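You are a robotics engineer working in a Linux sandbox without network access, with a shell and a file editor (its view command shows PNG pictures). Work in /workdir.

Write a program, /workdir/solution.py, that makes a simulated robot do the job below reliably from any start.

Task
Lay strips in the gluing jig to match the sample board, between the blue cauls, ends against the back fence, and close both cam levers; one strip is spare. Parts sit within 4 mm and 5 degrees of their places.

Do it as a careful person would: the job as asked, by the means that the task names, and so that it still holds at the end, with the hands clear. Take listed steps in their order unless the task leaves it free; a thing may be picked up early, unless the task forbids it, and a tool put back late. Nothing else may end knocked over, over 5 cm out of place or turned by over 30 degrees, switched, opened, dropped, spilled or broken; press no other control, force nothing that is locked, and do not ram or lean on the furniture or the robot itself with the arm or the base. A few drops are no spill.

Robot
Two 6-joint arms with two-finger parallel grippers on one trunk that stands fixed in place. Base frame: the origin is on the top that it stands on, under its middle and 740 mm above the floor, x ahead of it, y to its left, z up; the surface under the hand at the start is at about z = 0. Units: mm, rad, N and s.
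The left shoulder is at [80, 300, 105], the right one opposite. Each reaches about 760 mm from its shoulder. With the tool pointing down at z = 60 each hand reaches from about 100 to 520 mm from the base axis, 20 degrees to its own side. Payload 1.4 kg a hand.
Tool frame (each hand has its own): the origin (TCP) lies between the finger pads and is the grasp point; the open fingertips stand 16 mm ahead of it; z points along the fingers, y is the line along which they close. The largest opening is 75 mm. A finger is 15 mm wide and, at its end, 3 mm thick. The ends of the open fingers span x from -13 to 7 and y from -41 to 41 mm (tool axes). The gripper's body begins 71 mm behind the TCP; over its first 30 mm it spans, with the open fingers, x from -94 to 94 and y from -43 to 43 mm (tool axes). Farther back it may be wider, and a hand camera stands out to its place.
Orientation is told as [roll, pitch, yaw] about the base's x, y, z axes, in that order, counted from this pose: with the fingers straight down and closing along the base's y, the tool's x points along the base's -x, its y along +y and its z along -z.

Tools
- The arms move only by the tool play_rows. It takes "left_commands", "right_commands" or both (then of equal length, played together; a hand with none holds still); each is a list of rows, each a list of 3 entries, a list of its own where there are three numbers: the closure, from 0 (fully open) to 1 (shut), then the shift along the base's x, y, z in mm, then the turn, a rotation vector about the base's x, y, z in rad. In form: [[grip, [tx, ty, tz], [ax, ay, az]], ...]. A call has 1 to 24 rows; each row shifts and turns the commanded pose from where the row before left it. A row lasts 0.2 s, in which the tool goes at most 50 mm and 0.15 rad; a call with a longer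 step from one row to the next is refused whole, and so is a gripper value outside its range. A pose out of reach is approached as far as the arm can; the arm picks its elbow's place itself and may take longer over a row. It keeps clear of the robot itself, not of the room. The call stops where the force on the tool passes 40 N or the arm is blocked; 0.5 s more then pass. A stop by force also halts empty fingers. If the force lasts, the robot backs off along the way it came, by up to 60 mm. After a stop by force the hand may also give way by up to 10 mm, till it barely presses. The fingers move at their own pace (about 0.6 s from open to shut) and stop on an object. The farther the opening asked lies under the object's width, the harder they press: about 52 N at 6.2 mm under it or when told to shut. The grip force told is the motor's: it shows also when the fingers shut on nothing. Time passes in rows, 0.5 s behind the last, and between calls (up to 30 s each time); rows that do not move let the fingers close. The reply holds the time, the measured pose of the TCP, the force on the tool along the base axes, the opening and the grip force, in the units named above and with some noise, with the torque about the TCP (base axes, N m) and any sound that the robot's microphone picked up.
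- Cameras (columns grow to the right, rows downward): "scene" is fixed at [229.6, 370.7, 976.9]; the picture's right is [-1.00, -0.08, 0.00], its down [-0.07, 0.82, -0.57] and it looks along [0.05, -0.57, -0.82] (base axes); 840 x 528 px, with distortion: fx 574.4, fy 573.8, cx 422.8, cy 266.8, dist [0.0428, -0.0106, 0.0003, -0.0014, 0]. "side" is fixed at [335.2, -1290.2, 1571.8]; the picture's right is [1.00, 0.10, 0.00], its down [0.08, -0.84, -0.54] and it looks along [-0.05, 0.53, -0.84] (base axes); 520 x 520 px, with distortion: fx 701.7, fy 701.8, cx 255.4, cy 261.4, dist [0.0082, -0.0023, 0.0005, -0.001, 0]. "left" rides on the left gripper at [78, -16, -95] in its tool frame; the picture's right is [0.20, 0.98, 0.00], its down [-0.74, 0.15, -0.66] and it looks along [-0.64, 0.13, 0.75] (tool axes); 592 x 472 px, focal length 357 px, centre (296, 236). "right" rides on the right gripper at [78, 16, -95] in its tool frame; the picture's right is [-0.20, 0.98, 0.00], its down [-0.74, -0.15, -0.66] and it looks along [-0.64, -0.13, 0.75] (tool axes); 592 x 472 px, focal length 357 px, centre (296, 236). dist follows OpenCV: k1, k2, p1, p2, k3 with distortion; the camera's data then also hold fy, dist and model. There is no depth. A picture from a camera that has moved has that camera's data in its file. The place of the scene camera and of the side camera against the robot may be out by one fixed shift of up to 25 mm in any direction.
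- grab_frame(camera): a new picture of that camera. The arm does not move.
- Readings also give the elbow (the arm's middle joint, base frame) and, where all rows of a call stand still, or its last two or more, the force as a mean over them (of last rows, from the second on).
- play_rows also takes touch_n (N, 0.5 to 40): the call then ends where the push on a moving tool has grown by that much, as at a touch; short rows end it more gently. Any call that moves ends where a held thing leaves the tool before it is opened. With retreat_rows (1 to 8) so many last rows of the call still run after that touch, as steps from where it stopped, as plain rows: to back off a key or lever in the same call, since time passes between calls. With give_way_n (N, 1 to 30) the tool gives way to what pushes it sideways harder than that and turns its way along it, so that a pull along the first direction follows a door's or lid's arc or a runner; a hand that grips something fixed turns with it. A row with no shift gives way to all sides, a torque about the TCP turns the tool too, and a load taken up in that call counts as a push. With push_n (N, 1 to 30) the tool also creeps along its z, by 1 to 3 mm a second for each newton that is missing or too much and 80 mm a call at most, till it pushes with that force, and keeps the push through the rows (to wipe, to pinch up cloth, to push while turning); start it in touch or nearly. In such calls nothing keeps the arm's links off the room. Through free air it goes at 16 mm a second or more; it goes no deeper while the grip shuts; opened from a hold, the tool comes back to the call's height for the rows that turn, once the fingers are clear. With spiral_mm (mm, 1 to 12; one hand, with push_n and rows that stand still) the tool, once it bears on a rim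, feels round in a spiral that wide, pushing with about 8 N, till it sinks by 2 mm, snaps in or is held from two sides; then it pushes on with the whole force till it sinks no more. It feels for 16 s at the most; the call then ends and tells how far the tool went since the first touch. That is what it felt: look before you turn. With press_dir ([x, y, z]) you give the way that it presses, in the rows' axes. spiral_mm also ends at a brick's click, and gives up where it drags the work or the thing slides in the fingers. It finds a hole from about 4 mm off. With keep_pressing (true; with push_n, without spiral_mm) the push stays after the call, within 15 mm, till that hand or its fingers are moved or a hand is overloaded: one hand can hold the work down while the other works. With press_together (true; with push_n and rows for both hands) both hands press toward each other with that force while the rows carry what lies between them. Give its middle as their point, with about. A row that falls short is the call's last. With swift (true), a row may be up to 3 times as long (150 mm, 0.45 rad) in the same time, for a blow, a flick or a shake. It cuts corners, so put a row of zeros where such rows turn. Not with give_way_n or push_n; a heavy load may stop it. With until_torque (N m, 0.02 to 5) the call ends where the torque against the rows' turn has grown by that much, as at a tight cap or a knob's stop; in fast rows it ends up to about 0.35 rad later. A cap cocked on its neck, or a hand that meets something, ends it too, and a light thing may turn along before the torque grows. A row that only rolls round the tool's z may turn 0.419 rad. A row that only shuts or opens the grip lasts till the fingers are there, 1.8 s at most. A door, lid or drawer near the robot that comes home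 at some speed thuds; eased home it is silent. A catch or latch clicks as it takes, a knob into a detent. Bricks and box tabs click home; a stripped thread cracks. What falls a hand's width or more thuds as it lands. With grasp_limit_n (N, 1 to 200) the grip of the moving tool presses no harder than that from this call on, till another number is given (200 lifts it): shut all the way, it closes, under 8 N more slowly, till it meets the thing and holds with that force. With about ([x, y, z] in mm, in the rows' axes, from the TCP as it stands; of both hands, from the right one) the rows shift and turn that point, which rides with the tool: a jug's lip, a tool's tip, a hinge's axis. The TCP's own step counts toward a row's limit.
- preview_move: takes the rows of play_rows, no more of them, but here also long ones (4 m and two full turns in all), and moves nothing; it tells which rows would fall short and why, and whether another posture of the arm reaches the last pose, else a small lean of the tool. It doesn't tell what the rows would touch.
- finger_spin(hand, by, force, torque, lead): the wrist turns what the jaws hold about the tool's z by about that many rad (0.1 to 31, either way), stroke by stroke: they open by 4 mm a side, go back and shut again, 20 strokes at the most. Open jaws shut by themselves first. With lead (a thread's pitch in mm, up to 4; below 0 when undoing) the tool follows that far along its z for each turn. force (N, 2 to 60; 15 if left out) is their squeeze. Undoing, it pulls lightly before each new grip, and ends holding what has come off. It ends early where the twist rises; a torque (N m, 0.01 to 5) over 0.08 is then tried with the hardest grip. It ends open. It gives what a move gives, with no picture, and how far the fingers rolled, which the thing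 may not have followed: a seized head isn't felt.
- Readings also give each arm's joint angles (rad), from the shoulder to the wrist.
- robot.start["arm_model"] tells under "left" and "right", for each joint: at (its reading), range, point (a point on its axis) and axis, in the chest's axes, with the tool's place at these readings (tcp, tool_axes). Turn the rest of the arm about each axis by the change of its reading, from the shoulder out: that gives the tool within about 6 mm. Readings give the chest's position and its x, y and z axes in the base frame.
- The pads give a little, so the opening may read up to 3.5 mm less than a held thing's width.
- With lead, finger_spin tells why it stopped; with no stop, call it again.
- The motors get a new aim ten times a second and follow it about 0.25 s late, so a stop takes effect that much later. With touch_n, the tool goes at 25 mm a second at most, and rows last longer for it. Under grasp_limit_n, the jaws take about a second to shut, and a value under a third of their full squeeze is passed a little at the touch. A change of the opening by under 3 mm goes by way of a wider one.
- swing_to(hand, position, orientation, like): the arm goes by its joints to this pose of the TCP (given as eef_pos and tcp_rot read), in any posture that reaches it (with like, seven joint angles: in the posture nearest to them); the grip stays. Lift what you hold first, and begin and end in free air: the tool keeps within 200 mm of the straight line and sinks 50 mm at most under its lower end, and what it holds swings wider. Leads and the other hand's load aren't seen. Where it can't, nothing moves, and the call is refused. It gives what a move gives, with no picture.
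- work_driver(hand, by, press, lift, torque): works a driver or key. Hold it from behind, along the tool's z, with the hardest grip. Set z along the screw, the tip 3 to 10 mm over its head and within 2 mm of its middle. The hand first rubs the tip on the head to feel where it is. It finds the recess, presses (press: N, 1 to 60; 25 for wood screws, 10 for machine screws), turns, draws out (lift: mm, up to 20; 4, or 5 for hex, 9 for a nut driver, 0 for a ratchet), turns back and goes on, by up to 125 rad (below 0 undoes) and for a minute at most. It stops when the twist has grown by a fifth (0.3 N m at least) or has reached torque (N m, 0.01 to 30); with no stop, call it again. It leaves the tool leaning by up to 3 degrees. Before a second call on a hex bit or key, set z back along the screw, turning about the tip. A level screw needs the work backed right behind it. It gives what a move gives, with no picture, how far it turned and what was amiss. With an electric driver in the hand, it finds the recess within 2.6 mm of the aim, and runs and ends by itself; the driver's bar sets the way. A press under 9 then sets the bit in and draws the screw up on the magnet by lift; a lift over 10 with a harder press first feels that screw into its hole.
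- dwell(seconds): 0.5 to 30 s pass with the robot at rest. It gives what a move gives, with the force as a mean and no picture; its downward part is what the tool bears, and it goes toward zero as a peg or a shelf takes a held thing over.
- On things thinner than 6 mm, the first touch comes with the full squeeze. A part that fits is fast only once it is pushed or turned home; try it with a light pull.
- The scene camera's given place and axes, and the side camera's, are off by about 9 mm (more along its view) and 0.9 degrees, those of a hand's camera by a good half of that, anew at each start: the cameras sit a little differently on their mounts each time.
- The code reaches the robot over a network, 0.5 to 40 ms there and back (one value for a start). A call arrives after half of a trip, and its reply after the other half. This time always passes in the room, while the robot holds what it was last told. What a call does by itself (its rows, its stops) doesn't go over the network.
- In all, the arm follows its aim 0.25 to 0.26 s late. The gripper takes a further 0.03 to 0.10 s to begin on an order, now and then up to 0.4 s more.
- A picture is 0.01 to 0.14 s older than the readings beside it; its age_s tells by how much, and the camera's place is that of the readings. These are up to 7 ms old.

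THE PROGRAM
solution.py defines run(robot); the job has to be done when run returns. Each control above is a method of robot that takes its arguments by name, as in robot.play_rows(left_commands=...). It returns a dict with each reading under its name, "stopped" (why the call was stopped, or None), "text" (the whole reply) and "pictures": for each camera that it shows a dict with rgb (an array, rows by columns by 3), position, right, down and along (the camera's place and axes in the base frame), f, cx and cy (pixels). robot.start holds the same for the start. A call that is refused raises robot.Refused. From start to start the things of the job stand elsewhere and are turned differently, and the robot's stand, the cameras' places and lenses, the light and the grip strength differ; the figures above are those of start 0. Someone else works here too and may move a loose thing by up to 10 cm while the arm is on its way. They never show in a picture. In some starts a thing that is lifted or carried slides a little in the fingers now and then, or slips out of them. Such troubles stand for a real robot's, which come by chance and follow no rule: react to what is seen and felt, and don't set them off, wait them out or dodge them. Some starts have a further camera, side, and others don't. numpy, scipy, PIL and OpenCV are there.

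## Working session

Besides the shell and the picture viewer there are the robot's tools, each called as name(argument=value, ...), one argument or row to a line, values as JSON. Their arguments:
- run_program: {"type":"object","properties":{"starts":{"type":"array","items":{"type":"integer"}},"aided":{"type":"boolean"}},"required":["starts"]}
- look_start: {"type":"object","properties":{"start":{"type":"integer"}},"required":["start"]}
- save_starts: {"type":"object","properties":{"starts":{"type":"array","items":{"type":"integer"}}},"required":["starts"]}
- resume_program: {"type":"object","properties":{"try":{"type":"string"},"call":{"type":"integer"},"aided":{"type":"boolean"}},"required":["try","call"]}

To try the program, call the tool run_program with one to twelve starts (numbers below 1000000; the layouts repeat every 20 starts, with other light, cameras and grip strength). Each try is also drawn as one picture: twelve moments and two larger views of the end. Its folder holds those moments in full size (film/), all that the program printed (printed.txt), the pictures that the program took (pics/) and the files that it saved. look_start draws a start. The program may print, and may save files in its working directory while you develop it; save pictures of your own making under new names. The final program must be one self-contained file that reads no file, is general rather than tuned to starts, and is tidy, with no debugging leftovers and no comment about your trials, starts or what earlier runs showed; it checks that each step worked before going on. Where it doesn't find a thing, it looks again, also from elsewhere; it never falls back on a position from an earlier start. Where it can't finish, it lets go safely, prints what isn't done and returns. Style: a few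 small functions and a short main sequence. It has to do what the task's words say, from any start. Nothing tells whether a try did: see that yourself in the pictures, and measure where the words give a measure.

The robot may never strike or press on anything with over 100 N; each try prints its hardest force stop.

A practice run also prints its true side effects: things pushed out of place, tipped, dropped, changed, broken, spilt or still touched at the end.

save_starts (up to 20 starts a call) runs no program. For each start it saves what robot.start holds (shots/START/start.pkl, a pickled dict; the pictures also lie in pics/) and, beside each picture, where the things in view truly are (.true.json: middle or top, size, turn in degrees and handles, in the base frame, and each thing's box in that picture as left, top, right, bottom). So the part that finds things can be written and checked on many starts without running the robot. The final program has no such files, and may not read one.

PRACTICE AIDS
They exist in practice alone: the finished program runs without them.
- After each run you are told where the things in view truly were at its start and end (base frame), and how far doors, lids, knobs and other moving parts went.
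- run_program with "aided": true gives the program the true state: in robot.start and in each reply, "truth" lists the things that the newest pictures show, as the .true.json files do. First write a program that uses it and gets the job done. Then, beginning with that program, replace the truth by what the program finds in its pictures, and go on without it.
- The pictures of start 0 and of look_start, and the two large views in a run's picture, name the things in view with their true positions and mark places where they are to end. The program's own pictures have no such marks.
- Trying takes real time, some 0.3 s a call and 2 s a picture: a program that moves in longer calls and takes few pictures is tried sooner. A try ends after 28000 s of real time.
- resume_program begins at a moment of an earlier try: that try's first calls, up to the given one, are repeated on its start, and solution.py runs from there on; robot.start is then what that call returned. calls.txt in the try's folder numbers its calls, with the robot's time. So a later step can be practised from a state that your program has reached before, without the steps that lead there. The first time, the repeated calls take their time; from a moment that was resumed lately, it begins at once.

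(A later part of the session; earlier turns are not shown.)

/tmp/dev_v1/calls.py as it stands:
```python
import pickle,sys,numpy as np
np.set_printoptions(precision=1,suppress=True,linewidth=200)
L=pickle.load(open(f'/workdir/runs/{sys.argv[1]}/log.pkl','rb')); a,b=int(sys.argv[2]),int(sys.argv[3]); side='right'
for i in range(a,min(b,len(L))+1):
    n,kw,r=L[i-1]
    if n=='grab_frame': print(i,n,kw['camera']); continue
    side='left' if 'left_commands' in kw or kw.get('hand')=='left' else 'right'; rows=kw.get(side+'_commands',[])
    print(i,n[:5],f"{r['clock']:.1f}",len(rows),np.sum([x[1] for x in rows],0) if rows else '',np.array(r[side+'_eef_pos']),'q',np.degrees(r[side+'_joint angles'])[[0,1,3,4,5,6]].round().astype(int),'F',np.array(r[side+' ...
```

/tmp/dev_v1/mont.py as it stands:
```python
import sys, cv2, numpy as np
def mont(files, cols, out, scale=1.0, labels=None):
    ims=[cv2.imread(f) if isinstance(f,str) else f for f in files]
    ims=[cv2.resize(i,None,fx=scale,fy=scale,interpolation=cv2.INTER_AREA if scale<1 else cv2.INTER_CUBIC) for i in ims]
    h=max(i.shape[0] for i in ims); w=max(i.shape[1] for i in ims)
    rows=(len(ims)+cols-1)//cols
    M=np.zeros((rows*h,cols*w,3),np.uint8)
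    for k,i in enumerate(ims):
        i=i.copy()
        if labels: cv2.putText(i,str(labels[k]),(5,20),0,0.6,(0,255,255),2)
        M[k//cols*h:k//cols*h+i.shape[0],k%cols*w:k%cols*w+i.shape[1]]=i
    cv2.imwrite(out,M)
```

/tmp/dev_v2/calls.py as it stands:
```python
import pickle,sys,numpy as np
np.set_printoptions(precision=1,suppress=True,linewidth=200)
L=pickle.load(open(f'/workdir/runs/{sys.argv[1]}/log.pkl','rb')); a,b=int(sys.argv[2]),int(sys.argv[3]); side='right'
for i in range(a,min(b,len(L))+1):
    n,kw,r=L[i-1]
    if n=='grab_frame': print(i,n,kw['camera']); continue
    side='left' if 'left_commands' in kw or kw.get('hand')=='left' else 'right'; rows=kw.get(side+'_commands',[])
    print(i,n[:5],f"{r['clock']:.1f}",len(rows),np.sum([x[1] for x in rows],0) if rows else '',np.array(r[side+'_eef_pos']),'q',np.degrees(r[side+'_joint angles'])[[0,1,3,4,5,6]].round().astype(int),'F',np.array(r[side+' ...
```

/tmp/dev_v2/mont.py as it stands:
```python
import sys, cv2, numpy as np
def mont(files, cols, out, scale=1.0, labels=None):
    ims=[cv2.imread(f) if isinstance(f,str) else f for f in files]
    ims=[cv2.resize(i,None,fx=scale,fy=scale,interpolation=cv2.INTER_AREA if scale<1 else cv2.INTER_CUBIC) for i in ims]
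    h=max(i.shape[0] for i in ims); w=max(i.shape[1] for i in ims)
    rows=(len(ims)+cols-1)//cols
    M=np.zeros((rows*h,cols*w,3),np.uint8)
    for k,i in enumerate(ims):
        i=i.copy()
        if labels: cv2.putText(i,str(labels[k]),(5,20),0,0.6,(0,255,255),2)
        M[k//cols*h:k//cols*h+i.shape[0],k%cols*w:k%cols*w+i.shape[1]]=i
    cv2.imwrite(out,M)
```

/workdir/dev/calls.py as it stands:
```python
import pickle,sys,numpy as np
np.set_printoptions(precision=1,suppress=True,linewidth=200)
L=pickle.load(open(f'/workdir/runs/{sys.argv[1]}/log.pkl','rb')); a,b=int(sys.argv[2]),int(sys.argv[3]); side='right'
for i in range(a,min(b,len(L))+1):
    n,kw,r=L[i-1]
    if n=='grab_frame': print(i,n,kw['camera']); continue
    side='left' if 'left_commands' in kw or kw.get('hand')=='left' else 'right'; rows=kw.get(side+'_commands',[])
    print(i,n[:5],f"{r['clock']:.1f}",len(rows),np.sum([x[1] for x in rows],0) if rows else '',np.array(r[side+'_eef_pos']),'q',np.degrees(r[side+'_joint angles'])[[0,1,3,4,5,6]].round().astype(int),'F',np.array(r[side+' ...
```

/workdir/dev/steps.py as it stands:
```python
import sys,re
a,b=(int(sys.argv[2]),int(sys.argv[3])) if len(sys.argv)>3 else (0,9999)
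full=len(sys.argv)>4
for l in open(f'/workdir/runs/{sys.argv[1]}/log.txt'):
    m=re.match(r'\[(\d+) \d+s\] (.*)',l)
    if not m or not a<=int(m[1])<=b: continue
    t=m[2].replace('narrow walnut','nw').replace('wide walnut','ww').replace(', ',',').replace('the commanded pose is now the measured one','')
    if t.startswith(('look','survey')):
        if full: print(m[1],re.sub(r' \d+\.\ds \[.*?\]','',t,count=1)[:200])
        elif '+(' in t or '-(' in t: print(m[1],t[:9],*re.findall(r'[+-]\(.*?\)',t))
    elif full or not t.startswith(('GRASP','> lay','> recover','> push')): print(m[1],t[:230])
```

View /workdir/start0/pics/000_scene.png

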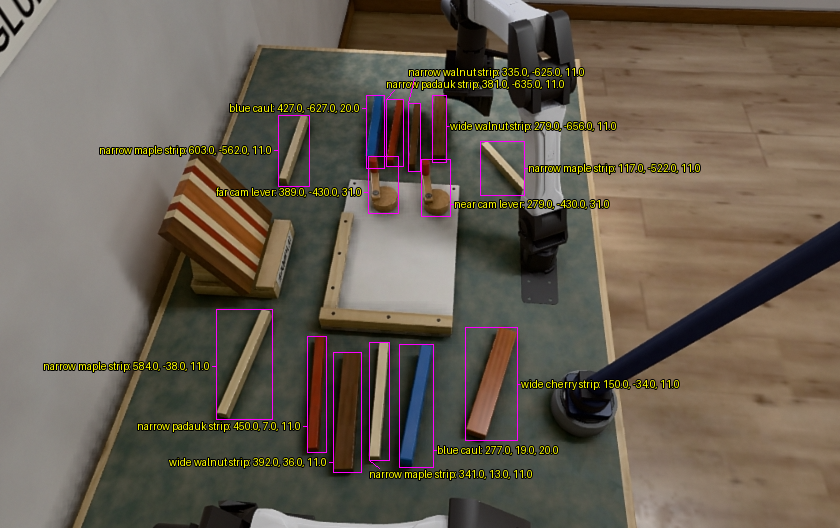

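```bash
cd /workdir/dev && python3 steps.py 019_start16 | head -120
```

```text
12 survey o0 +(ww [276,-112,11] 87) +(maple [189,-64,11] 83) +(padauk [389,-78,11] 90) +(nw [339,-72,11] 92) +(padauk [428,567,11] 95) +(maple [428,-108,11] 94) +(ww [375,592,11] 94) +(cherry [144,529,11] 97) +(caul [559,-100,20] 80) +(maple [619,511,11] 116)
13 survey o0 +(maple [315,588,11] 82) +(caul [208,603,20] 92)
16 > pick left caul [208,603,20] 92
47 > pick left ww [374,593,11] 94
84 > pick left maple [314,588,11] 81
101 DROP maple [338.0,338.0,23.0]
103 PRINT setback: staged drop
127 > pick left padauk [427,569,11] 95
158 > pick left maple [189,-64,11] 83
190 > pick left cherry [143,531,11] 97
204 DROP cherry [320.0,306.0,91.0]
206 PRINT setback: staged drop
208 > hunt 
210 STRAY 5.2s cherry [322,268,29] -2 side [0.0,-0.0,1.0] [[0,62,-45,0],[90,58,67,1],[45,60,-49,0],[-45,52,5,0]] | *cherry[-1.3,0.2,0.0,1.8] tilt90/90
212 STRAY 10.9s cherry [323,269,29] -1 side [0.0,-0.0,1.0] [[0,102,-35,0],[90,84,97,2],[45,108,-49,0],[-45,109,-14,0]] | maple[-3.7,7.6,0.0,-0.2]; *cherry[-0.8,0.6,0.0,2.0] tilt90/90
212 > pick left cherry [323,269,29] -1
221 > hand_over 
243 > set_aside 
253 > pick right cherry [199,-80,11] 90
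264 > set_aside 
274 > pick right cherry [199,0,11] 105
284 > set_aside 
287 DROP cherry [199.0,-100.0,65.0]
289 PRINT setback: staged drop
291 > hunt 
295 STRAY 4.9s cherry [200,-102,11] 90  [0.0,0.0,1.0] [[0,68,65,1],[90,64,-43,0],[45,75,4,0],[-45,73,64,1]] | *cherry[-1.3,0.4,-0.0,-0.1]
297 STRAY 10.4s cherry [201,-102,11] 90  [0.0,0.0,1.0] [[0,127,124,2],[90,115,-69,0],[45,133,-26,0],[-45,134,46,1]] | *cherry[-1.9,-0.0,0.0,-0.2]
297 > pick left cherry [201,-102,11] 90
320 RELOC cherry [-12.   0.  14.  -0.   0.   0.]
321 PRINT setback: the cherry doesn't come down on the jig's bed
325 RELOC cherry [16.  0.  2.  0. -8.  0.]
353 > drag left ww [336,378,23] 1[6. 0. 0.]
367 > pick left maple [429,-109,11] 94
404 > drag left padauk [336,339,23] 1[6. 0. 0.]
418 > pick left padauk [389,-81,11] 90
430 DROP padauk [375.0,74.0,128.0]
432 PRINT setback: staged drop
433 > hunt 
435 STRAY 5.2s padauk [362,54,19] 120 side [0.1,0.05,0.99] [[0,83,0,0],[90,78,14,1],[45,88,21,1],[-45,87,44,1]] | *padauk[-0.6,-1.2,1.2,-60.9] tilt93/87; caul[5.4,8.6,0.0,0.1]
437 STRAY 10.6s padauk [363,54,18] 118 side [0.09,-0.06,0.99] [[0,98,-6,0],[90,92,126,1],[45,110,9,0],[-45,105,78,1]] | *padauk[-0.1,-1.2,0.1,-62.3] tilt93/86; caul[6.6,5.1,0.0,1.1]
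439 STRAY 16.3s padauk [363,56,18] 119 side [0.09,-0.05,0.99] [[0,141,16,1],[90,136,171,2],[45,155,37,2],[-45,147,159,2]] | *padauk[0.2,0.2,-0.4,-61.9] tilt93/87
439 > pick right padauk [363,56,18] 119
456 > hand_over 
492 > pick left maple [617,510,11] 116
506 PRINT setback: what the fingers closed on is 1 mm wide
507 > hunt 
509 STRAY 4.6s maple [666,532,11] 113  [0.0,0.0,1.0] [[0,33,51,1],[90,31,-3,0],[45,29,4,0],[-45,32,28,1]] | *maple[-0.9,-1.7,0.0,0.4] lev [0,2]
511 STRAY 8.0s maple [667,533,11] 113  [0.0,0.0,1.0] [[0,63,108,2],[90,60,14,1],[45,59,52,1],[-45,60,-1,1]] | *maple[-0.1,-3.7,0.0,0.4] lev [0,2]
511 > work_free 
511 > drag left maple [667,533,11] 113[-32. -14.   0.]
527 > hunt 
529 STRAY 4.1s maple [662,531,11] 112  [0.0,0.0,1.0] [[0,40,47,1],[90,38,12,1],[45,35,5,0],[-45,40,41,1]] | *maple[0.3,1.8,0.0,-0.4] lev [0,2]
531 STRAY 8.6s maple [668,533,11] 113  [0.0,0.0,1.0] [[0,66,105,2],[90,67,22,2],[45,60,74,2],[-45,67,23,2]] | *maple[-0.5,-4.2,0.0,0.4] lev [0,2]
531 > work_free 
531 > drag left maple [668,533,11] 113[-32. -14.   0.]
547 > hunt 
549 STRAY 5.6s maple [662,531,11] 112  [0.0,0.0,1.0] [[0,40,48,1],[90,38,13,1],[45,35,9,1],[-45,39,41,1]] | *maple[0.1,2.0,0.0,-0.6] lev [0,2]
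551 STRAY 10.9s maple [667,533,11] 113  [0.0,0.0,1.0] [[0,64,105,2],[90,65,25,2],[45,60,48,1],[-45,66,25,2]] | *maple[-0.6,-3.8,-0.0,0.4] lev [0,2]
551 > work_free 
551 > drag left maple [667,533,11] 113[-32. -14.   0.]
567 > hunt 
570 STRAY 4.8s maple [661,531,11] 112  [0.0,0.0,1.0] [[0,39,46,1],[90,38,13,1],[45,34,5,0],[-45,39,40,1]] | *maple[0.4,2.3,0.0,-0.5] lev [0,2]
572 STRAY 9.9s maple [668,533,11] 113  [0.0,0.0,1.0] [[0,65,101,2],[90,66,22,2],[45,59,63,2],[-45,66,16,1]] | *maple[-0.6,-4.3,0.0,0.4] lev [0,2]
572 > work_free 
572 > drag left maple [668,533,11] 113[-32. -14.   0.]
587 > hunt 
590 STRAY 4.5s maple [665,532,11] 112  [0.0,0.0,1.0] [[0,38,51,1],[90,36,7,0],[45,34,4,0],[-45,38,41,1]] | *maple[-0.7,-1.0,-0.0,-0.5] lev [0,2]
592 STRAY 9.9s maple [668,533,11] 113  [0.0,0.0,1.0] [[0,68,108,2],[90,67,20,1],[45,62,53,1],[-45,67,19,1]] | *maple[-0.6,-4.4,0.0,0.3] lev [0,2]
592 > work_free 
592 > drag left maple [668,533,11] 113[-32. -14.   0.]
608 > hunt 
611 STRAY 5.0s maple [665,531,11] 112  [0.0,0.0,1.0] [[0,37,50,1],[90,36,10,1],[45,33,5,0],[-45,37,29,1]] | *maple[-1.0,-1.1,0.0,-0.6] lev [0,2]
613 STRAY 11.5s maple [668,533,11] 113  [0.0,0.0,1.0] [[0,67,108,2],[90,66,19,2],[45,61,51,1],[-45,67,59,2]] | *maple[-0.6,-4.1,0.0,0.4] lev [0,2]
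613 > work_free 
613 > drag left maple [668,533,11] 113[-32. -14.   0.]
627 > hunt 
629 STRAY 5.3s maple [662,532,11] 112  [0.0,0.0,1.0] [[0,39,50,1],[90,38,12,1],[45,35,0,0],[-45,39,44,1]] | *maple[0.5,1.9,0.0,-0.5] lev [0,2]
631 STRAY 9.8s maple [668,533,11] 113  [0.0,0.0,1.0] [[0,65,106,2],[90,67,20,2],[45,60,56,1],[-45,67,20,2]] | *maple[-0.8,-4.1,0.0,0.3] lev [0,2]
631 > work_free 
631 > drag left maple [668,533,11] 113[-32. -14.   0.]
644 > hunt 
647 STRAY 5.1s maple [661,531,11] 112  [0.0,0.0,1.0] [[0,40,47,1],[90,39,11,1],[45,35,6,0],[-45,39,20,1]] | *maple[0.5,2.5,0.0,-0.6] lev [0,2]
649 STRAY 11.2s maple [668,533,11] 113  [0.0,0.0,1.0] [[0,64,104,2],[90,67,22,2],[45,59,58,1],[-45,67,37,1]] | *maple[-0.6,-4.0,0.0,0.3] lev [0,2]
649 > work_free 
649 > drag left maple [668,533,11] 113[-32. -14.   0.]
653 PRINT setback: the left arm: stopped in row 8 (left hand): the force on the tool passed its limit at 40 N (the readings are from after the stop); 
654 > work_free 
654 > drag left maple [667,534,11] 113[-32. -14.   0.]
670 > hunt 
672 STRAY 4.5s maple [661,531,11] 112  [0.0,0.0,1.0] [[0,40,48,1],[90,38,13,1],[45,35,-8,0],[-45,39,36,1]] | *maple[0.7,2.6,0.0,-0.7] lev [0,2]
674 STRAY 10.0s maple [668,533,11] 113  [0.0,0.0,1.0] [[0,65,103,1],[90,67,25,2],[45,60,63,2],[-45,67,24,2]] | *maple[-0.8,-3.9,0.0,0.3] lev [0,2]
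676 STRAY 14.8s maple [667,532,11] 113  [0.0,0.0,1.0] [[0,100,163,2],[90,102,51,2],[45,96,46,2],[-45,98,25,2]] | *maple[-1.0,-3.4,0.0,-0.0] lev [0,2]
676 > work_free 
676 > drag left maple [667,532,11] 113[-32. -13.   0.]
693 > hunt 
695 STRAY 4.0s maple [666,532,11] 112  [0.0,0.0,1.0] [[0,36,50,1],[90,35,-4,0],[45,33,6,0],[-45,35,14,1]] | *maple[-0.9,-2.4,0.0,-0.9] lev [0,2]
697 STRAY 9.9s maple [667,533,11] 113  [0.0,0.0,1.0] [[0,66,107,2],[90,64,10,1],[45,60,52,1],[-45,66,109,2]] | *maple[-0.4,-3.9,0.0,0.4] lev [0,2]
697 > work_free 
697 > drag left maple [667,533,11] 113[-32. -14.   0.]
710 > hunt 
712 STRAY 4.4s maple [666,532,11] 112  [0.0,0.0,1.0] [[0,38,51,1],[90,36,4,0],[45,34,7,0],[-45,38,43,1]] | *maple[-0.8,-1.8,-0.0,-0.9] lev [0,2]
714 STRAY 9.9s maple [668,533,11] 113  [0.0,0.0,1.0] [[0,67,109,2],[90,65,15,1],[45,62,49,1],[-45,68,38,2]] | *maple[-0.8,-4.0,-0.0,0.3] lev [0,2]
714 > work_free 
714 > drag left maple [668,533,11] 113[-32. -14.   0.]
718 PRINT setback: the left arm: stopped in row 8 (left hand): the force on the tool passed its limit at 40 N (the readings are from after the stop); 
719 > work_free 
719 > drag left maple [667,534,11] 113[-32. -14.   0.]
732 > hunt 
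735 STRAY 5.0s maple [664,531,11] 112  [0.0,0.0,1.0] [[0,38,51,1],[90,36,9,1],[45,34,12,1],[-45,38,38,1]] | *maple[-0.6,-0.6,0.0,-0.6] lev [0,2]
737 STRAY 9.4s maple [668,533,11] 113  [0.0,0.0,1.0] [[0,67,109,2],[90,67,21,2],[45,61,50,1],[-45,67,23,1]] | *maple[-0.7,-4.1,0.0,0.3] lev [0,2]
737 > work_free 
737 > drag left maple [668,533,11] 113[-32. -14.   0.]
753 PRINT not done: the jig isn't filled
```

```bash
cd /workdir/dev && cat t11.py; cat rec.py
```

```text
from t10 import *
ORDER=['wide walnut','maple','padauk','maple','cherry','maple','padauk','maple','wide walnut']
def bench_for(i,B,P):
    class R: start=pickle.load(open(f'/workdir/shots/{i}/start.pkl','rb'))
    b=Bench(R); b.jig,b.levers,b.sample=B[0],B[1:3],B[3:]; U=[]
    for p in P:
        if all(norm(p.pose[:2,3]-u.pose[:2,3])>5 for u in U): U.append(p)
    b.parts=U; b.arms.sort(key=lambda arm: norm(carry(B[0].pose,[52,130,0])-arm.base))
    for o in b.arms:
        br=35*DEG*np.sign(o.base[1]); q=o.solve(flat(*o.base[:2],br)@hand_pose([200,0,170],0,5*DEG))[0]; o.joints=lambda q=q:q
    return b
if __name__=='__main__':
  for i,camn,v,B,P in views():
    if camn!='scene': continue
    b=bench_for(i,B,P); a,o=b.arms; t=time.time(); out=[]
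    for s in make_slots(B[0],ORDER):
        C=[p for p in b.parts if p.name==s.name]; c=[plan_grasp(b,a,p,s.pose)[0] for p in C]; p=C[np.argmin(c)]
        out.append(f"{min(c):.0f}")
        if min(c)>9:
            def d(arm,g):
                c,gr=plan_grasp(b,arm,p,g)
                if gr is None: return 'inf'
                return f"{c:.0f}(b{-gr[1][0,3]:.0f} l{np.arcsin(gr[1][0,2])/DEG:.0f} r{np.arcsin(gr[1][1,2])/DEG:.0f} j{arm.solve(p.pose@flat(0,0,gr[0])@gr[1])[0][2]/DEG:.0f})"
            out[-1]=f"[{p.name[:4]}{p.pose[:2,3].round().astype(int).tolist()} {d(a,s.pose)} {d(o,None)}]"
        b.parts.remove(p)
    print(i,*out,f'{time.time()-t:.0f}s')
"""dev helpers: logging robot, overlays"""
import os,pickle,time,numpy as np,cv2
cv2.setNumThreads(1)
import main as M
from main import *
np.set_printoptions(precision=1,suppress=True,linewidth=170)
class Rec:
    def __init__(s,robot):
        s.r=robot; s.start=robot.start; s.Refused=robot.Refused; s.log=[]; s.truth={t['name']+str(i):t for i,t in enumerate(robot.start.get('truth',[]))}; s.n=0; s.last=None
    def __getattr__(s,name):
        f=getattr(s.r,name)
        def g(**kw):
            r=f(**kw); s.n+=1
            if name=='grab_frame': s.last=r
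            s.log.append((name,kw,{k:v for k,v in r.items() if k not in('pictures',)})); return r
        return g
def draw(v,bodies,z=1):
    im=cv2.resize(v.rgb[...,::-1].astype(np.uint8),None,fx=z,fy=z,interpolation=cv2.INTER_CUBIC); o=Outline(v,bodies,4)
    for k in o.pixels: cv2.circle(im,tuple((((k+.5)*z-.5)*16).astype(int)),8,(0,255,0),-1,cv2.LINE_AA,4)
    return im
def truth_parts(tr,jig):
    piv=[t for t in tr if t['name']=='near cam lever'][0]['pivot']; X=jig.pose@inv(flat(*piv[:2])); out=[]
    for t in tr:
        if 'size' in t and 'sample' not in t['name']:
            n=[k for k in KINDS if k in t['name']][0]; out.append(Part(n,X@flat(*t['centre'][:2],(t['yaw']+90)*DEG,t['centre'][2])))
    return out
```

```bash
cd /workdir/dev && python3 steps.py 019_start16 492 512 f; python3 calls.py 019_start16 492 507; echo; python3 calls.py 019_start14 140 152; cd ../runs/019_start16; ls | grep -c jpg; grep -n "look o" log.txt | awk -F'[][ ]' '$2>=492 && $2<=512' | cut -c1-100
```

```text
492 look o108 [1280.0,0.8] | *padauk[-1.2,0.6,0.0,0.2] lev [0,2]
492 > pick left maple [617,510,11] 116
495 look o109 [328.0,0.75] | *maple[0.0,1.5,0.0,0.2] lev [0,2]
497 look o110 [196.0,0.86] | *maple[0.5,1.1,0.0,-0.1] lev [0,2]
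497 GRASP back -0 lean 0 roll -30 open 28 j3 58 maple 0.86
506 PRINT setback: what the fingers closed on is 1 mm wide
506 > recover 
507 > hunt 
509 look o111 [251.0,0.59] |  lev [0,2] MISS maple[667,525,11]
509 STRAY 4.6s maple [666,532,11] 113  [0.0,0.0,1.0] [[0,33,51,1],[90,31,-3,0],[45,29,4,0],[-45,32,28,1]] | *maple[-0.9,-1.7,0.0,0.4] lev [0,2]
511 look o112 [255.0,0.6] |  lev [0,2]
511 STRAY 8.0s maple [667,533,11] 113  [0.0,0.0,1.0] [[0,63,108,2],[90,60,14,1],[45,59,52,1],[-45,60,-1,1]] | *maple[-0.1,-3.7,0.0,0.4] lev [0,2]
511 > work_free 
511 > drag left maple [667,533,11] 113[-32. -14.   0.]
492 grab_frame left
493 play_ 1064.0 24 [109.6  52.6  -7. ] [445.5 329.7 108.9] q [-6 19 85 60 93 31] F [-5 -1 -2] 74.9 
494 play_ 1067.7 16 [151.1 116.6 -12.8] [597.8 443.   97.9] q [-18  38  66  47  95  94] F [-5 -2 -1] 74.9 
495 grab_frame left
496 play_ 1072.4 4 [  7.4  48.7 -37.7] [604.6 496.6  61.1] q [-23  45  64  42  94  91] F [-6 -3 -1] 43.8 
497 grab_frame left
498 play_ 1074.6 3 [  7.9   1.3 -15. ] [613.3 498.7  49.3] q [-23  47  62  41  93  91] F [-6 -3 -1] 43.8 
499 play_ 1075.5 2 [ 0.1  0.2 -2.2] [616.9 499.2  47.6] q [-23  48  61  41  93  90] F [-6 -3 -1] 43.8 
500 play_ 1076.4 2 [-11.8  -0.6  11.4] [615.6 499.3  47.6] q [-23  48  61  41  93  90] F [5 1 1] 43.8 
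501 play_ 1077.3 2 [-2.1 -0.3 -0.7] [609.6 497.4  39. ] q [-23  48  63  41  93  90] F [ 2  0 -2] 43.8 
502 play_ 1078.3 2 [ 7.2  3.1 15.7] [611.7 498.5  42.9] q [-23  48  62  41  93  90] F [-1 -1 -2] 43.8 
503 play_ 1079.4 3 [ 14.6   6.3 -46.5] [623.  504.2  24.7] q [-23  52  59  40  93  90] F [-6 -2  0] 43.8 
504 play_ 1080.3 2 [ 3.3 -2.2 -2.9] [625.9 505.1  23.7] q [-23  53  58  39  93  90] F [-7 -3 -1] 43.8 
505 play_ 1081.9 4 [0. 0. 0.] [632.  507.2  30.6] q [-23  53  58  38  93  90] F [-4 -3  1] 0.2 
506 play_ 1083.6 4 [0. 0. 0.] [632.  507.3  30.4] q [-23  53  58  38  93  90] F [-4 -2  1] 48.7 
507 play_ 1085.2 5 [-25.6 -17.   61.2] [611.1 494.5  69.4] q [-23  44  64  40  93  90] F [6 2 0] 48.7 

140 play_ 289.6 17 [ 44.6 -46.3 -94.2] [322.1 -45.5  65.4] q [ 49  27  84  67  91 -46] F [-2 -3  0] 15.0 
141 grab_frame right
142 play_ 293.6 2 [ 1.1  1.5 -6.3] [324.2 -43.6  61.6] q [ 50  28  84  67  91 -46] F [-4 -3  0] 15.0 
143 play_ 294.9 4 [ -5.2  -6.1 -45.7] [323.4 -44.7  26.4] q [ 50  30  89  61  91 -46] F [0 1 4] 15.0 
144 play_ 295.8 2 [-0.6  0.7 -3.9] [323.2 -44.5  26.2] q [ 50  30  89  61  91 -46] F [0 0 6] 15.0 
145 play_ 296.8 2 [-1.4 -1.6 -3.1] [323.2 -44.4  26. ] q [ 50  30  89  61  91 -46] F [ 1  1 10] 15.0 
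146 play_ 297.7 2 [-0.2 -0.2 -0.2] [323.3 -44.4  26. ] q [ 50  30  89  61  91 -46] F [ 1  2 10] 15.0 
147 play_ 298.6 2 [0. 0. 0.] [323.4 -44.3  26. ] q [ 50  30  89  61  91 -46] F [ 1  0 10] 15.0 
148 grab_frame right
149 play_ 301.7 3 [-1.4 -0.  -8.6] [323.3 -44.   25.5] q [ 50  30  89  61  92 -46] F [ 0  0 12] 15.0 
150 play_ 302.6 4 [0. 0. 0.] [323.8 -44.8  18.8] q [ 50  31  90  59  92 -45] F [1 1 2] 23.0 stopped in row 1 (right hand): the force on the tool passed 
151 swing 303.3 0  [323.8 -45.1  19. ] q [ 50  31  90  59  92 -45] F [0 0 1] 23.0 
152 play_ 304.9 5 [ 1.9  2.3 59.2] [324.4 -43.9  64.6] q [ 50  30  81  70  92 -46] F [ 0  0 -2] 23.0 
181
189:[492 1050s] look o108 2.0s [0.7, 1.0, -0.4, -0.5, 0.1, -0.2] [1280.0, 0.8] | *padauk[-1.2,0.6,0.
191:[495 1068s] look o109 1.3s [1.5, 0.8, 1.2, 0.0, -0.1, 0.2] [328.0, 0.75] | *maple[0.0,1.5,0.0,0.
192:[497 1072s] look o110 0.9s [-0.1, -0.7, -1.2, -0.0, 0.1, -0.0] [196.0, 0.86] | *maple[0.5,1.1,0.
197:[509 1091s] look o111 0.6s [-2.8, -0.2, 0.0, 0.7, -0.2, -0.5] [251.0, 0.59] |  lev [0, 2] MISS m
199:[511 1103s] look o112 0.6s [6.9, -4.6, -1.0, -0.6, -0.7, 0.4] [255.0, 0.6] |  lev [0, 2]
```

```bash
cd /workdir/dev && time python3 t11.py
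```

```text
0 0 1 0 1 1 0 [mapl[584, -38] 9(b40 l10 r-20 j45) 12(b-60 l-10 r-20 j43)] 2 [mapl[603, -562] 9(b-0 l-10 r-20 j44) inf] 1 3 32s
1 0 1 0 1 1 4 8 4 [mapl[512, 104] 10(b40 l18 r-19 j44) 2(b-0 l0 r0 j55)] 2 4 38s
2 2 1 1 1 4 0 7 8 [mapl[572, 262] inf 4(b-0 l10 r10 j57)] 6 3 33s
3 1 1 2 2 2 1 8 8 [mapl[601, 123] inf 7(b-0 l-18 r-10 j50)] 4 3 26s
4 0 1 1 1 2 0 6 4 [mapl[547, 153] 20(b40 l26 r-27 j36) 4(b-0 l0 r10 j58)] 2 3 29s
5 0 1 1 1 1 7 3 6 [mapl[558, 53] 10(b-0 l0 r-30 j47) 5(b20 l26 r0 j51)] 2 4 20s
6 0 1 0 3 1 0 5 3 [mapl[634, -22] 16(b40 l26 r27 j46) 14(b-40 l0 r30 j44)] 1 6 23s
7 0 1 1 2 1 2 3 3 8 1 2 9s
8 0 1 0 0 1 5 5 3 7 2 4 24s
9 1 1 1 1 2 0 5 4 8 3 2 29s
10 1 1 1 3 1 0 [mapl[618, -522] 9(b40 l26 r9 j46) inf] 3 [mapl[604, 97] inf 7(b80 l26 r0 j48)] 2 2 20s
11 0 1 0 1 1 0 5 3 [mapl[486, 110] 9(b-20 l-18 r10 j50) 2(b-0 l10 r0 j60)] 1 2 28s
12 1 1 1 3 1 0 3 [pada[566, 51] 11(b20 l26 r-18 j44) 8(b-0 l10 r20 j52)] 8 2 2 26s
13 1 1 1 2 2 0 4 3 [mapl[589, 29] 11(b40 l26 r-18 j50) 11(b-0 l0 r-30 j64)] 2 3 18s
14 0 0 0 1 2 0 3 2 6 1 4 20s
15 1 1 0 1 1 0 2 2 5 2 1 14s
16 0 0 0 1 1 0 5 3 [mapl[625, 508] 11(b-0 l0 r-30 j59) inf] 2 [caul[554, -104] 13(b40 l18 r28 j44) 4(b-0 l-18 r0 j56)] 23s
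17 0 0 0 2 0 1 8 4 [mapl[561, -49] 11(b-0 l0 r-30 j57) 4(b40 l26 r0 j48)] 2 5 27s
18 0 1 0 4 1 0 5 8 [mapl[500, -107] 11(b40 l26 r9 j39) 1(b-0 l10 r0 j52)] 2 7 40s
19 0 1 0 4 1 0 [mapl[601, 20] 9(b40 l26 r9 j43) 14(b-20 l10 r-29 j39)] 4 [mapl[622, 541] 11(b-0 l10 r-29 j48) inf] 1 9 23s
real	8m34.933s
user	7m56.958s
sys	0m1.022s
```

```bash
cd /workdir/dev && python3 steps.py 019_start16 353 368 f; python3 calls.py 019_start16 353 368; python3 steps.py 019_start14 | grep -A1 drag | head -30
```

```text
353 look o080 [982.0,0.83] | *cherry[1.8,-0.4,0.0,0.1]
353 > drag left ww [336,378,23] 1[6. 0. 0.]
355 look o081 [1012.0,0.76] | *ww[-2.6,-0.2,0.0,-0.1]
367 look o082 [1130.0,0.84] | *ww[-1.9,-0.1,0.0,-0.1]
367 > pick left maple [429,-109,11] 94
353 grab_frame left
354 play_ 736.7 16 [ 11.5 109.1 -27.9] [335.3 376.3  84. ] q [-12  14  99  69  92 -13] F [-5 -1  0] 0.1 
355 grab_frame left
356 play_ 739.1 3 [ -6.3  -2.5 -35.5] [338.8 376.2  52.6] q [-12  17 102  63  92 -14] F [1 0 2] 0.1 
357 play_ 740.0 2 [ 2.3 -1.  10.8] [338.8 374.7  54.2] q [-12  16 103  63  92 -14] F [4 2 1] 0.1 
358 play_ 740.9 2 [ -2.2  -0.4 -15.6] [337.7 374.8  50.1] q [-12  16 103  62  93 -14] F [1 1 3] 0.1 
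359 play_ 742.3 4 [-0.1 -0.  -8. ] [337.9 374.5  49.7] q [-11  16 104  62  93 -13] F [ 2  1 10] 0.1 
360 play_ 743.6 4 [ 6.  -0.  -0.2] [338.2 374.6  49.7] q [-11  17 103  62  93 -13] F [-4  0  8] 0.1 
361 play_ 744.9 4 [ 6.  -0.1 -0.2] [339.2 374.6  49.6] q [-11  18 102  63  93 -13] F [-5  1  8] 0.1 
362 play_ 746.3 4 [ 6.  -0.1 -0.2] [339.7 374.6  49.8] q [-11  19 101  65  94 -13] F [-5  0  8] 0.1 
363 play_ 747.6 4 [ 6.  -0.2 -0.2] [340.5 374.2  50.6] q [-11  20  99  66  94 -13] F [-6  0  8] 0.1 
364 play_ 748.9 4 [ 6.  -0.2 -0.2] [341.3 374.3  50.9] q [-10  22  97  68  94 -13] F [-7  0  8] 0.1 
365 play_ 750.5 5 [-24.9  -4.5  71.2] [342.8 371.3  93. ] q [-10  21  89  77  94 -12] F [ 0  0 -2] 0.1 
366 play_ 754.1 14 [ -3.5 -19.1   9.5] [339.  350.1 111.3] q [-18   6 102  73  92  70] F [4 2 0] 0.1 
367 grab_frame left
368 play_ 768.5 24 [  31.8 -196.3   15.5] [364.7 158.2 129.7] q [ 24  15  86  70  84 -14] F [-4  2 -2] 75.1 
272 > drag left ww [286,424,23] -0[ 6. -0.  0.]
286 > pick left maple [319,-20,11] 91
--
441 > drag left padauk [273,303,23] -0[18. -0.  0.]
459 RELOC padauk [-10.   0.   0.   0.   0.  -0.]
459 > drag left padauk [275,303,23] -0[16. -0.  0.]
474 RELOC padauk [-9.  0.  0.  0.  0.  0.]
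474 > drag left padauk [276,303,23] -0[15. -0.  0.]
489 RELOC padauk [-8.  0.  0.  0.  0.  0.]
489 > drag left padauk [277,303,23] -0[14. -0.  0.]
504 RELOC padauk [-7. -0.  0.  0.  0.  0.]
```

```bash
cd /workdir/dev && python3 steps.py 019_start1 | cut -c1-200 | head -90
```

```text
12 survey o0 +(padauk [452,61,11] 95) +(padauk [396,-595,11] 86) +(maple [514,106,11] 88) +(caul [243,61,20] 111) +(maple [611,-459,11] 94) +(nw [333,-576,11] 91) +(caul [456,-620,20] 87) +(ww [286,-5
13 survey o0 +(ww [384,68,11] 94) +(maple [327,78,11] 85)
15 survey o0 +(nw [338,91,11] 85)
16 > pick right caul [243,61,20] 111
19 look o006 -(nw [332,94,11] 82)
42 > hunt 
48 STRAY 7.8s nw [381,57,30] 93 side [-0.0,-0.0,1.0] [[0,-25,-49,0],[90,-11,-21,1],[45,-25,-42,0],[-45,-17,8,1]] | 
50 STRAY 6.0s nw [381,56,30] 92 side [-0.0,0.0,1.0] [[0,-8,-55,0],[90,-8,-28,1],[45,-10,-54,0],[-45,-22,-34,0]] | 
52 STRAY 6.1s nw [382,56,30] 92 side [0.0,-0.0,1.0] [[0,-16,-61,0],[90,-14,-30,1],[45,-12,-104,0],[-45,-26,-10,1]] | maple[6.2,5.6,0.0,0.4]
54 STRAY 7.6s nw [372,64,32] 92  [-0.0,-0.66,0.75] [[0,-6,-101,0],[90,-6,-57,0],[45,-2,2,1],[-45,-2,66,2]] | maple[6.2,5.6,0.0,0.4]
63 > pick right ww [286,-559,11] 87
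96 > pick right maple [135,-509,11] 107
99 PRINT setback: the maple isn't where it was
99 > hunt 
112 > pick right maple [327,78,11] 84
115 look o033 -(nw [375,65,35] 91)
128 DROP maple [329.0,-144.0,101.0]
130 PRINT setback: staged drop
131 > hunt 
133 STRAY 4.3s maple [333,-174,23] 1  [0.0,0.0,1.0] [[0,41,60,1],[90,39,9,1],[45,40,55,1],[-45,43,15,1]] | *maple[-0.8,-0.2,0.0,-0.8]; maple[6.2,5.6,0.0,0.4]
135 STRAY 10.9s maple [334,-174,23] 1  [0.0,0.0,1.0] [[0,67,116,2],[90,56,-8,1],[45,67,114,2],[-45,69,117,2]] | *maple[-0.6,0.2,0.0,-0.3]; maple[6.2,5.6,0.0,0.4]
135 > hunt 
157 RELOC maple [-8.  0.  0.  0.  0. -0.]
157 > drag right maple [333,-148,23] -0[11. -0.  0.]
171 > drag right maple [336,-148,23] -0[ 8. -0.  0.]
187 > drag right maple [335,-148,23] -0[ 8. -0.  0.]
201 > pick right padauk [396,-591,11] 87
240 > pick right maple [608,-453,11] 94
283 > pick right cherry [113,-54,11] 92
287 RELOC cherry [-66. -24.   0.   0.   0.  -1.]
298 DROP cherry [329.0,-223.0,62.0]
300 PRINT setback: staged drop
302 > hunt 
304 STRAY 5.8s cherry [327,-224,23] -2  [0.0,0.0,1.0] [[0,83,69,1],[90,76,-37,0],[45,78,-27,0],[-45,87,-2,0]] | *cherry[-1.4,-0.1,0.0,-0.3]
306 STRAY 8.6s cherry [327,-224,23] -1  [0.0,0.0,1.0] [[0,155,140,2],[90,135,-61,0],[45,161,-27,1],[-45,163,60,1]] | *cherry[-0.9,0.2,0.0,-0.2]
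316 RELOC cherry [-10.  -0.   0.   0.   0.   0.]
316 > drag right maple [338,-180,23] -0[ 6. -0.  0.]
331 > drag right cherry [326,-205,23] -0[17. -0.  0.]
347 RELOC cherry [-9.  0.  0.  0.  0. -0.]
347 > drag right cherry [327,-205,23] -0[16. -0.  0.]
364 RELOC cherry [-7. -0.  0.  0.  0. -0.]
364 > drag right cherry [329,-205,23] -0[14. -0.  0.]
381 > drag right cherry [332,-205,23] -0[11. -0.  0.]
396 > pick right maple [511,102,11] 88
436 > pick right padauk [452,60,11] 95
474 > drag right maple [338,-148,23] -0[ 6. -0.  0.]
491 > drag right padauk [337,-246,23] -0[ 6. -0.  0.]
506 survey o1 +(maple [142,-508,11] 107)
506 > pick right maple [142,-508,11] 107
508 PRINT setback: the maple isn't where it was
508 > hunt 
524 survey o1 +(maple [142,-508,11] 107)
524 > pick right maple [142,-508,11] 107
526 PRINT setback: the maple isn't where it was
526 > hunt 
542 survey o1 +(maple [142,-508,11] 107)
542 > pick right maple [142,-508,11] 107
544 PRINT setback: the maple isn't where it was
544 > hunt 
560 survey o1 +(maple [142,-508,11] 108)
560 > pick right maple [142,-508,11] 108
562 PRINT setback: the maple isn't where it was
562 > hunt 
578 survey o1 +(maple [143,-508,11] 107)
578 > pick right maple [143,-508,11] 107
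580 PRINT setback: the maple isn't where it was
580 > hunt 
596 survey o1 +(maple [143,-508,11] 108)
596 > pick right maple [143,-508,11] 108
598 PRINT setback: the maple isn't where it was
598 > hunt 
614 survey o1 +(maple [143,-508,11] 108)
614 > pick right maple [143,-508,11] 108
616 PRINT setback: the maple isn't where it was
616 > hunt 
632 survey o1 +(maple [143,-508,11] 108)
632 > pick right maple [143,-508,11] 108
634 PRINT setback: the maple isn't where it was
634 > hunt 
650 survey o1 +(maple [143,-508,11] 108)
650 > pick right maple [143,-508,11] 108
652 PRINT setback: the maple isn't where it was
652 > hunt 
668 survey o1 +(maple [143,-508,11] 108)
668 > pick right maple [143,-508,11] 108
670 PRINT setback: the maple isn't where it was
670 > hunt 
686 survey o1 +(maple [143,-508,11] 108)
686 > pick right maple [143,-508,11] 108
688 PRINT setback: the maple isn't where it was
```

```bash
cd /workdir/dev && python3 steps.py 019_start1 96 112 f; ls ../runs/019_start1/pics | head -50 | tr '\n' ' '; cat t14.py
```

```text
96 look o025 [713.0,0.81] | *ww[1.4,-0.3,0.0,-0.4]; maple[6.2,5.6,0.0,0.4]
96 > pick right maple [135,-509,11] 107
99 look o026 [215.0,0.75] | *maple[1.5,-1.3,0.0,-0.2]; maple[6.2,5.6,0.0,0.4]
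99 PRINT setback: the maple isn't where it was
99 > recover 
99 > hunt 
101 look o027 [256.0,0.74] | maple[6.2,5.6,0.0,0.4] MISS maple[144,-509,11]
103 look o028 [141.0,0.8] | maple[6.2,5.6,0.0,0.4]
105 look o029 [418.0,0.79] | maple[6.2,5.6,0.0,0.4]
107 look o030 [292.0,0.84] | maple[6.2,5.6,0.0,0.4]
109 look o031 [261.0,0.75] | maple[6.2,5.6,0.0,0.4]
112 look o032 [11.0,0.9] | maple[6.2,5.6,0.0,0.4]
112 > pick right maple [327,78,11] 84
000_left.json 000_left.png 000_right.json 000_right.png 000_scene.json 000_scene.png 000_side.json 000_side.png 003_scene.json 003_scene.png 008_right.json 008_right.png 010_right.json 010_right.png 011_right.json 011_right.png 014_scene.json 014_scene.png 015_side.json 015_side.png 019_scene.json 019_scene.png 020_side.json 020_side.png 025_right.json 025_right.png 027_right.json 027_right.png 035_right.json 035_right.png 039_right.json 039_right.png 043_right.json 043_right.png 054_right.json 054_right.png 057_right.json 057_right.png 060_right.json 060_right.png 062_right.json 062_right.png 065_right.json 065_right.png 068_right.json 068_right.png 071_right.json 071_right.png 082_right.json 082_right.png from t10 import *
import json,sys
from PIL import Image
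def hviews():
    for f,pose,piv,tr,F in pickle.load(open('hviews.pkl','rb')):
        pic=json.load(open(f+'.json')); pic['rgb']=np.array(Image.open(f+'.png'))[:405,:,:3]
        v=View(pic,Body('c',[],pose)); B=make_jig(flat(*piv[:2])); B+=make_sample(B[0]); P=truth_parts(tr+[dict(name='near cam lever',pivot=piv)],B[0])
        fi=make_fingers(None,75); fi.pose=F; B+=[fi]+[p for p in P if p.pose[2,3]>21]; v.classify(B)
        yield f[-24:],'hand',v,B,[p for p in P if p.pose[2,3]<21]
if __name__=='__main__':
  tot=Counter(); G=[]; TP=[]
  for i,camn,v,B,P in (views() if sys.argv[1]=='f' else hviews()):
    t=time.process_time(); F=find_parts(v,B); t=time.process_time()-t; msg=[]; used=[]
    for p in P:
        cov,sh=cover(v,B+P,p,[p.colour])
        m=[q for q in F if np.all(abs(between(p.pose,q.pose)[:2])<[60,12])]; used+=m
        if m:
            tot['hit']+=1; G.append(m[0].dbg); e=between(p.pose,m[0].pose)[:2]
            if m[0].name!=p.name: tot['wrong']+=1; msg.append(f'{p.name}!={m[0].name}')
            if abs(e[0])>15 or abs(e[1])>5: tot['off']+=1; msg.append(f'{p.name} off {e.round()}')
        elif cov>.55 and sh>.5: tot['miss']+=1; msg.append(f'miss {p.name}({cov:.2f},{sh:.2f})')
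    for q in F:
        if q not in used: tot['false']+=1; msg.append(f'FALSE {q.name} {q.pose[:2,3].round()} {np.round(q.dbg,2)}')
    tot['t']+=t
    if msg: print(i,camn,*msg,sep=' | ',flush=True)
  print(tot)
  print(np.percentile(G,[0,1,3,10,50],axis=0)); pickle.dump(TP,open('/tmp/tp'+sys.argv[1],'wb'))
```

```bash
cd /workdir/dev && python3 -c "
from mont import mont
R='../runs/019_start1/'
mont([R+'o026.jpg',R+'o027.jpg',R+'o029.jpg',R+'o032.jpg'],2,'/workdir/view/a.png',0.9)"; ls ../runs/019_start1/pics/*_right.png | wc -l; cat mkviews.py; cat t10.py
```

```text
204
import os; os.environ['OMP_NUM_THREADS']='1'
from rec import *
import json,glob,sys
from PIL import Image
out=[]
for d in sorted(glob.glob('/workdir/runs/018_start*')):
    L=pickle.load(open(d+'/log.pkl','rb')); piv=None; last=None; k=0; files=iter(sorted(f[:-4] for f in glob.glob(d+'/pics/*.png') if '/000_' not in f))
    for i,(n,kw,r) in enumerate(L):
        for t in r.get('truth') or []:
            if t['name']=='near cam lever': piv=t['pivot']
        if n!='grab_frame': last=r; continue
        cam=kw['camera']; f=next(files); assert f.endswith(cam)
        if cam in('scene','side') or piv is None or last is None or last[cam+'_width']<74: continue
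        pic=json.load(open(f+'.json')); pic['rgb']=np.array(Image.open(f+'.png'))[:405,:,:3]
        axes=Rotation.from_matrix(np.transpose([pic[k] for k in('right','down','along')])).as_matrix()
        c=Body('c',[],frame(pic['position'],axes)); v=View(pic,c); B=make_jig(flat(*piv[:2])); B+=make_sample(B[0])
        P=truth_parts(r['truth']+[dict(name='near cam lever',pivot=piv)],B[0])
        if not P or any(t.get('tilt',0)>2 for t in r['truth']) or any(t.get('now',0)>1 for t in r['truth']): continue
        s=1 if cam=='right' else -1
        mount=frame([77.5,16.4*s,-95],Rotation.from_matrix(np.transpose([[-.203*s,.979,0],[-.738,-.153*s,-.657],[-.643,-.133*s,.754]])).as_matrix())
        F=make_fingers(Body('t',[],inv(mount),c),75); v.classify(B+P+[F])
        for mm,dg in((9,3),(4,1.5),(2,.7)): c.doubt*=0; o=fit(v,B+P+[F],[c.loosen([mm]*3,[dg]*3)])
        n_,sh=o.support(*B,*P)
        if sh>.6 and n_>150: out.append((f,c.pose,piv,r['truth'],F.world())); k+=1
    print(d,k,flush=True)
pickle.dump(out,open('hviews.pkl','wb'))
import os; os.environ['OMP_NUM_THREADS']='1'
from rec import *
np.set_printoptions(precision=2,suppress=True,linewidth=170)
def views():
  for i,camn,pose,piv,tr in pickle.load(open('/workdir/dev/reg.pkl','rb')):
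    s=pickle.load(open(f'/workdir/shots/{i}/start.pkl','rb')); v=View(s['pictures'][camn],Body('c',[],pose)); B=make_jig(flat(*piv[:2])); B+=make_sample(B[0]); v.classify(B)
    yield i,camn,v,B,truth_parts(tr,B[0])
if __name__=='__main__':
  R=[];Q=[]
  for i,camn,v,B,P in views():
    T=[]
    for y in(80,57,41,25,0,-25,-41,-57,-80):
        px=v.project(carry(B[-1].world(),[(x,y+d,11) for x in range(-60,95,5) for d in(-3,0,3)])); px=px[v.inside(px)].round().astype(int)
        T.append(np.median(v.tone[px[:,1],px[:,0]],0) if len(px) else np.full(3,np.nan))
    T=np.array(T); R.append(T-np.median(T[[1,3,5,7]],0))
    for p in P:
        if p.colour==BROWN and p.width>20 and cover(v,B+P,p,BROWN)[0]>.7:
            px=v.project(carry(p.world(),[(x,d,11) for x in range(-85,95,5) for d in(-6,0,6)])); px=px[v.inside(px)].round().astype(int)
            Q.append((p.name=='cherry',i,camn=='side',*np.median(v.tone[px[:,1],px[:,0]],0)))
  R=np.array(R)
  for n,k in(('walnut',[0,8]),('maple',[1,3,5,7]),('padauk',[2,6]),('cherry',[4])):
    X=R[:,k].reshape(-1,3); print(n,np.nanpercentile(X,[0,5,50,95,100],axis=0).T.round(2).tolist())
  Q=np.array(Q,float)
  for c in(1,0): X=Q[Q[:,0]==c]; print(c,len(X),np.percentile(X[:,3:],[0,5,25,50,75,95,100],axis=0).T)
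  X=np.c_[Q[:,3:],np.ones(len(Q))]; w=np.linalg.lstsq(X,Q[:,0]*2-1,rcond=None)[0]; print(w,np.sort((X@w)[Q[:,0]==1])[:6],np.sort((X@w)[Q[:,0]==0])[-6:])
```

View /workdir/view/a.png

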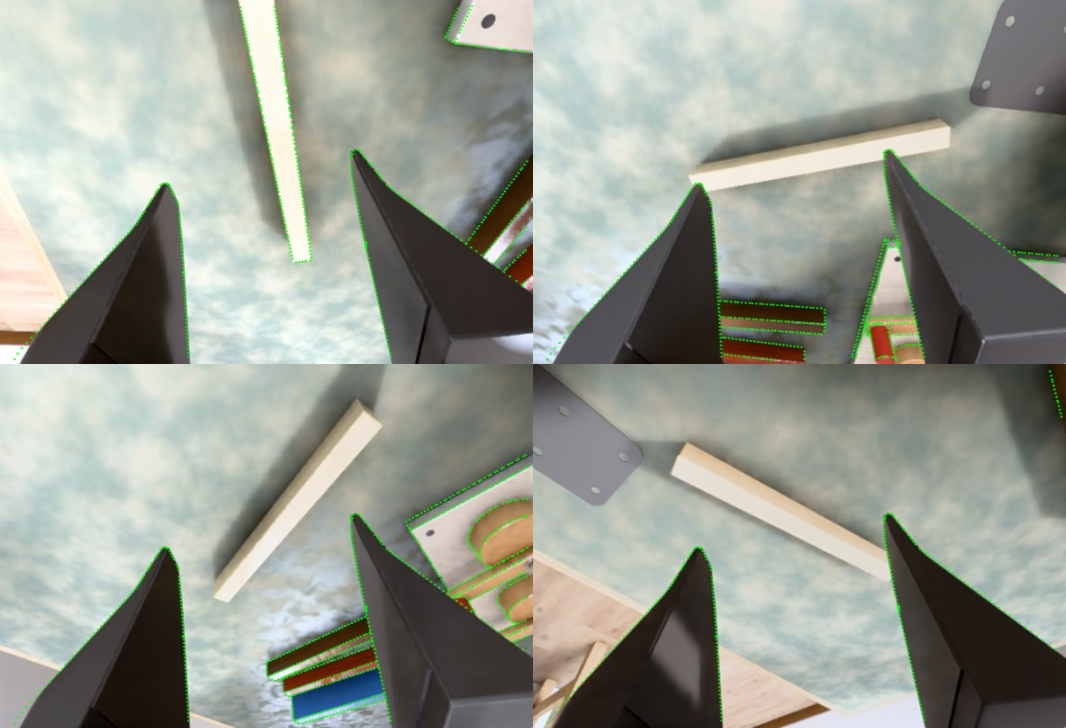

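```bash
cd /workdir/dev && cp hviews.pkl hviews18.pkl && sed -e "s#018_start\*#019_start*#" -e "s#hviews.pkl#hviews19.pkl#" -e "s#if not P or any.*continue#if not P or any(t.get('tilt',0)>2 for t in r['truth']) or any(t.get('now',0)>3 for t in r['truth']) or k>=45: continue#" mkviews.py > mkviews19.py && time python3 mkviews19.py
```

```text
/workdir/runs/019_start1 45
/workdir/runs/019_start10 5
/workdir/runs/019_start14 1
/workdir/runs/019_start16 7
/workdir/runs/019_start3 1
/workdir/runs/019_start8 7
real	2m14.702s
user	2m7.451s
sys	0m1.368s
```

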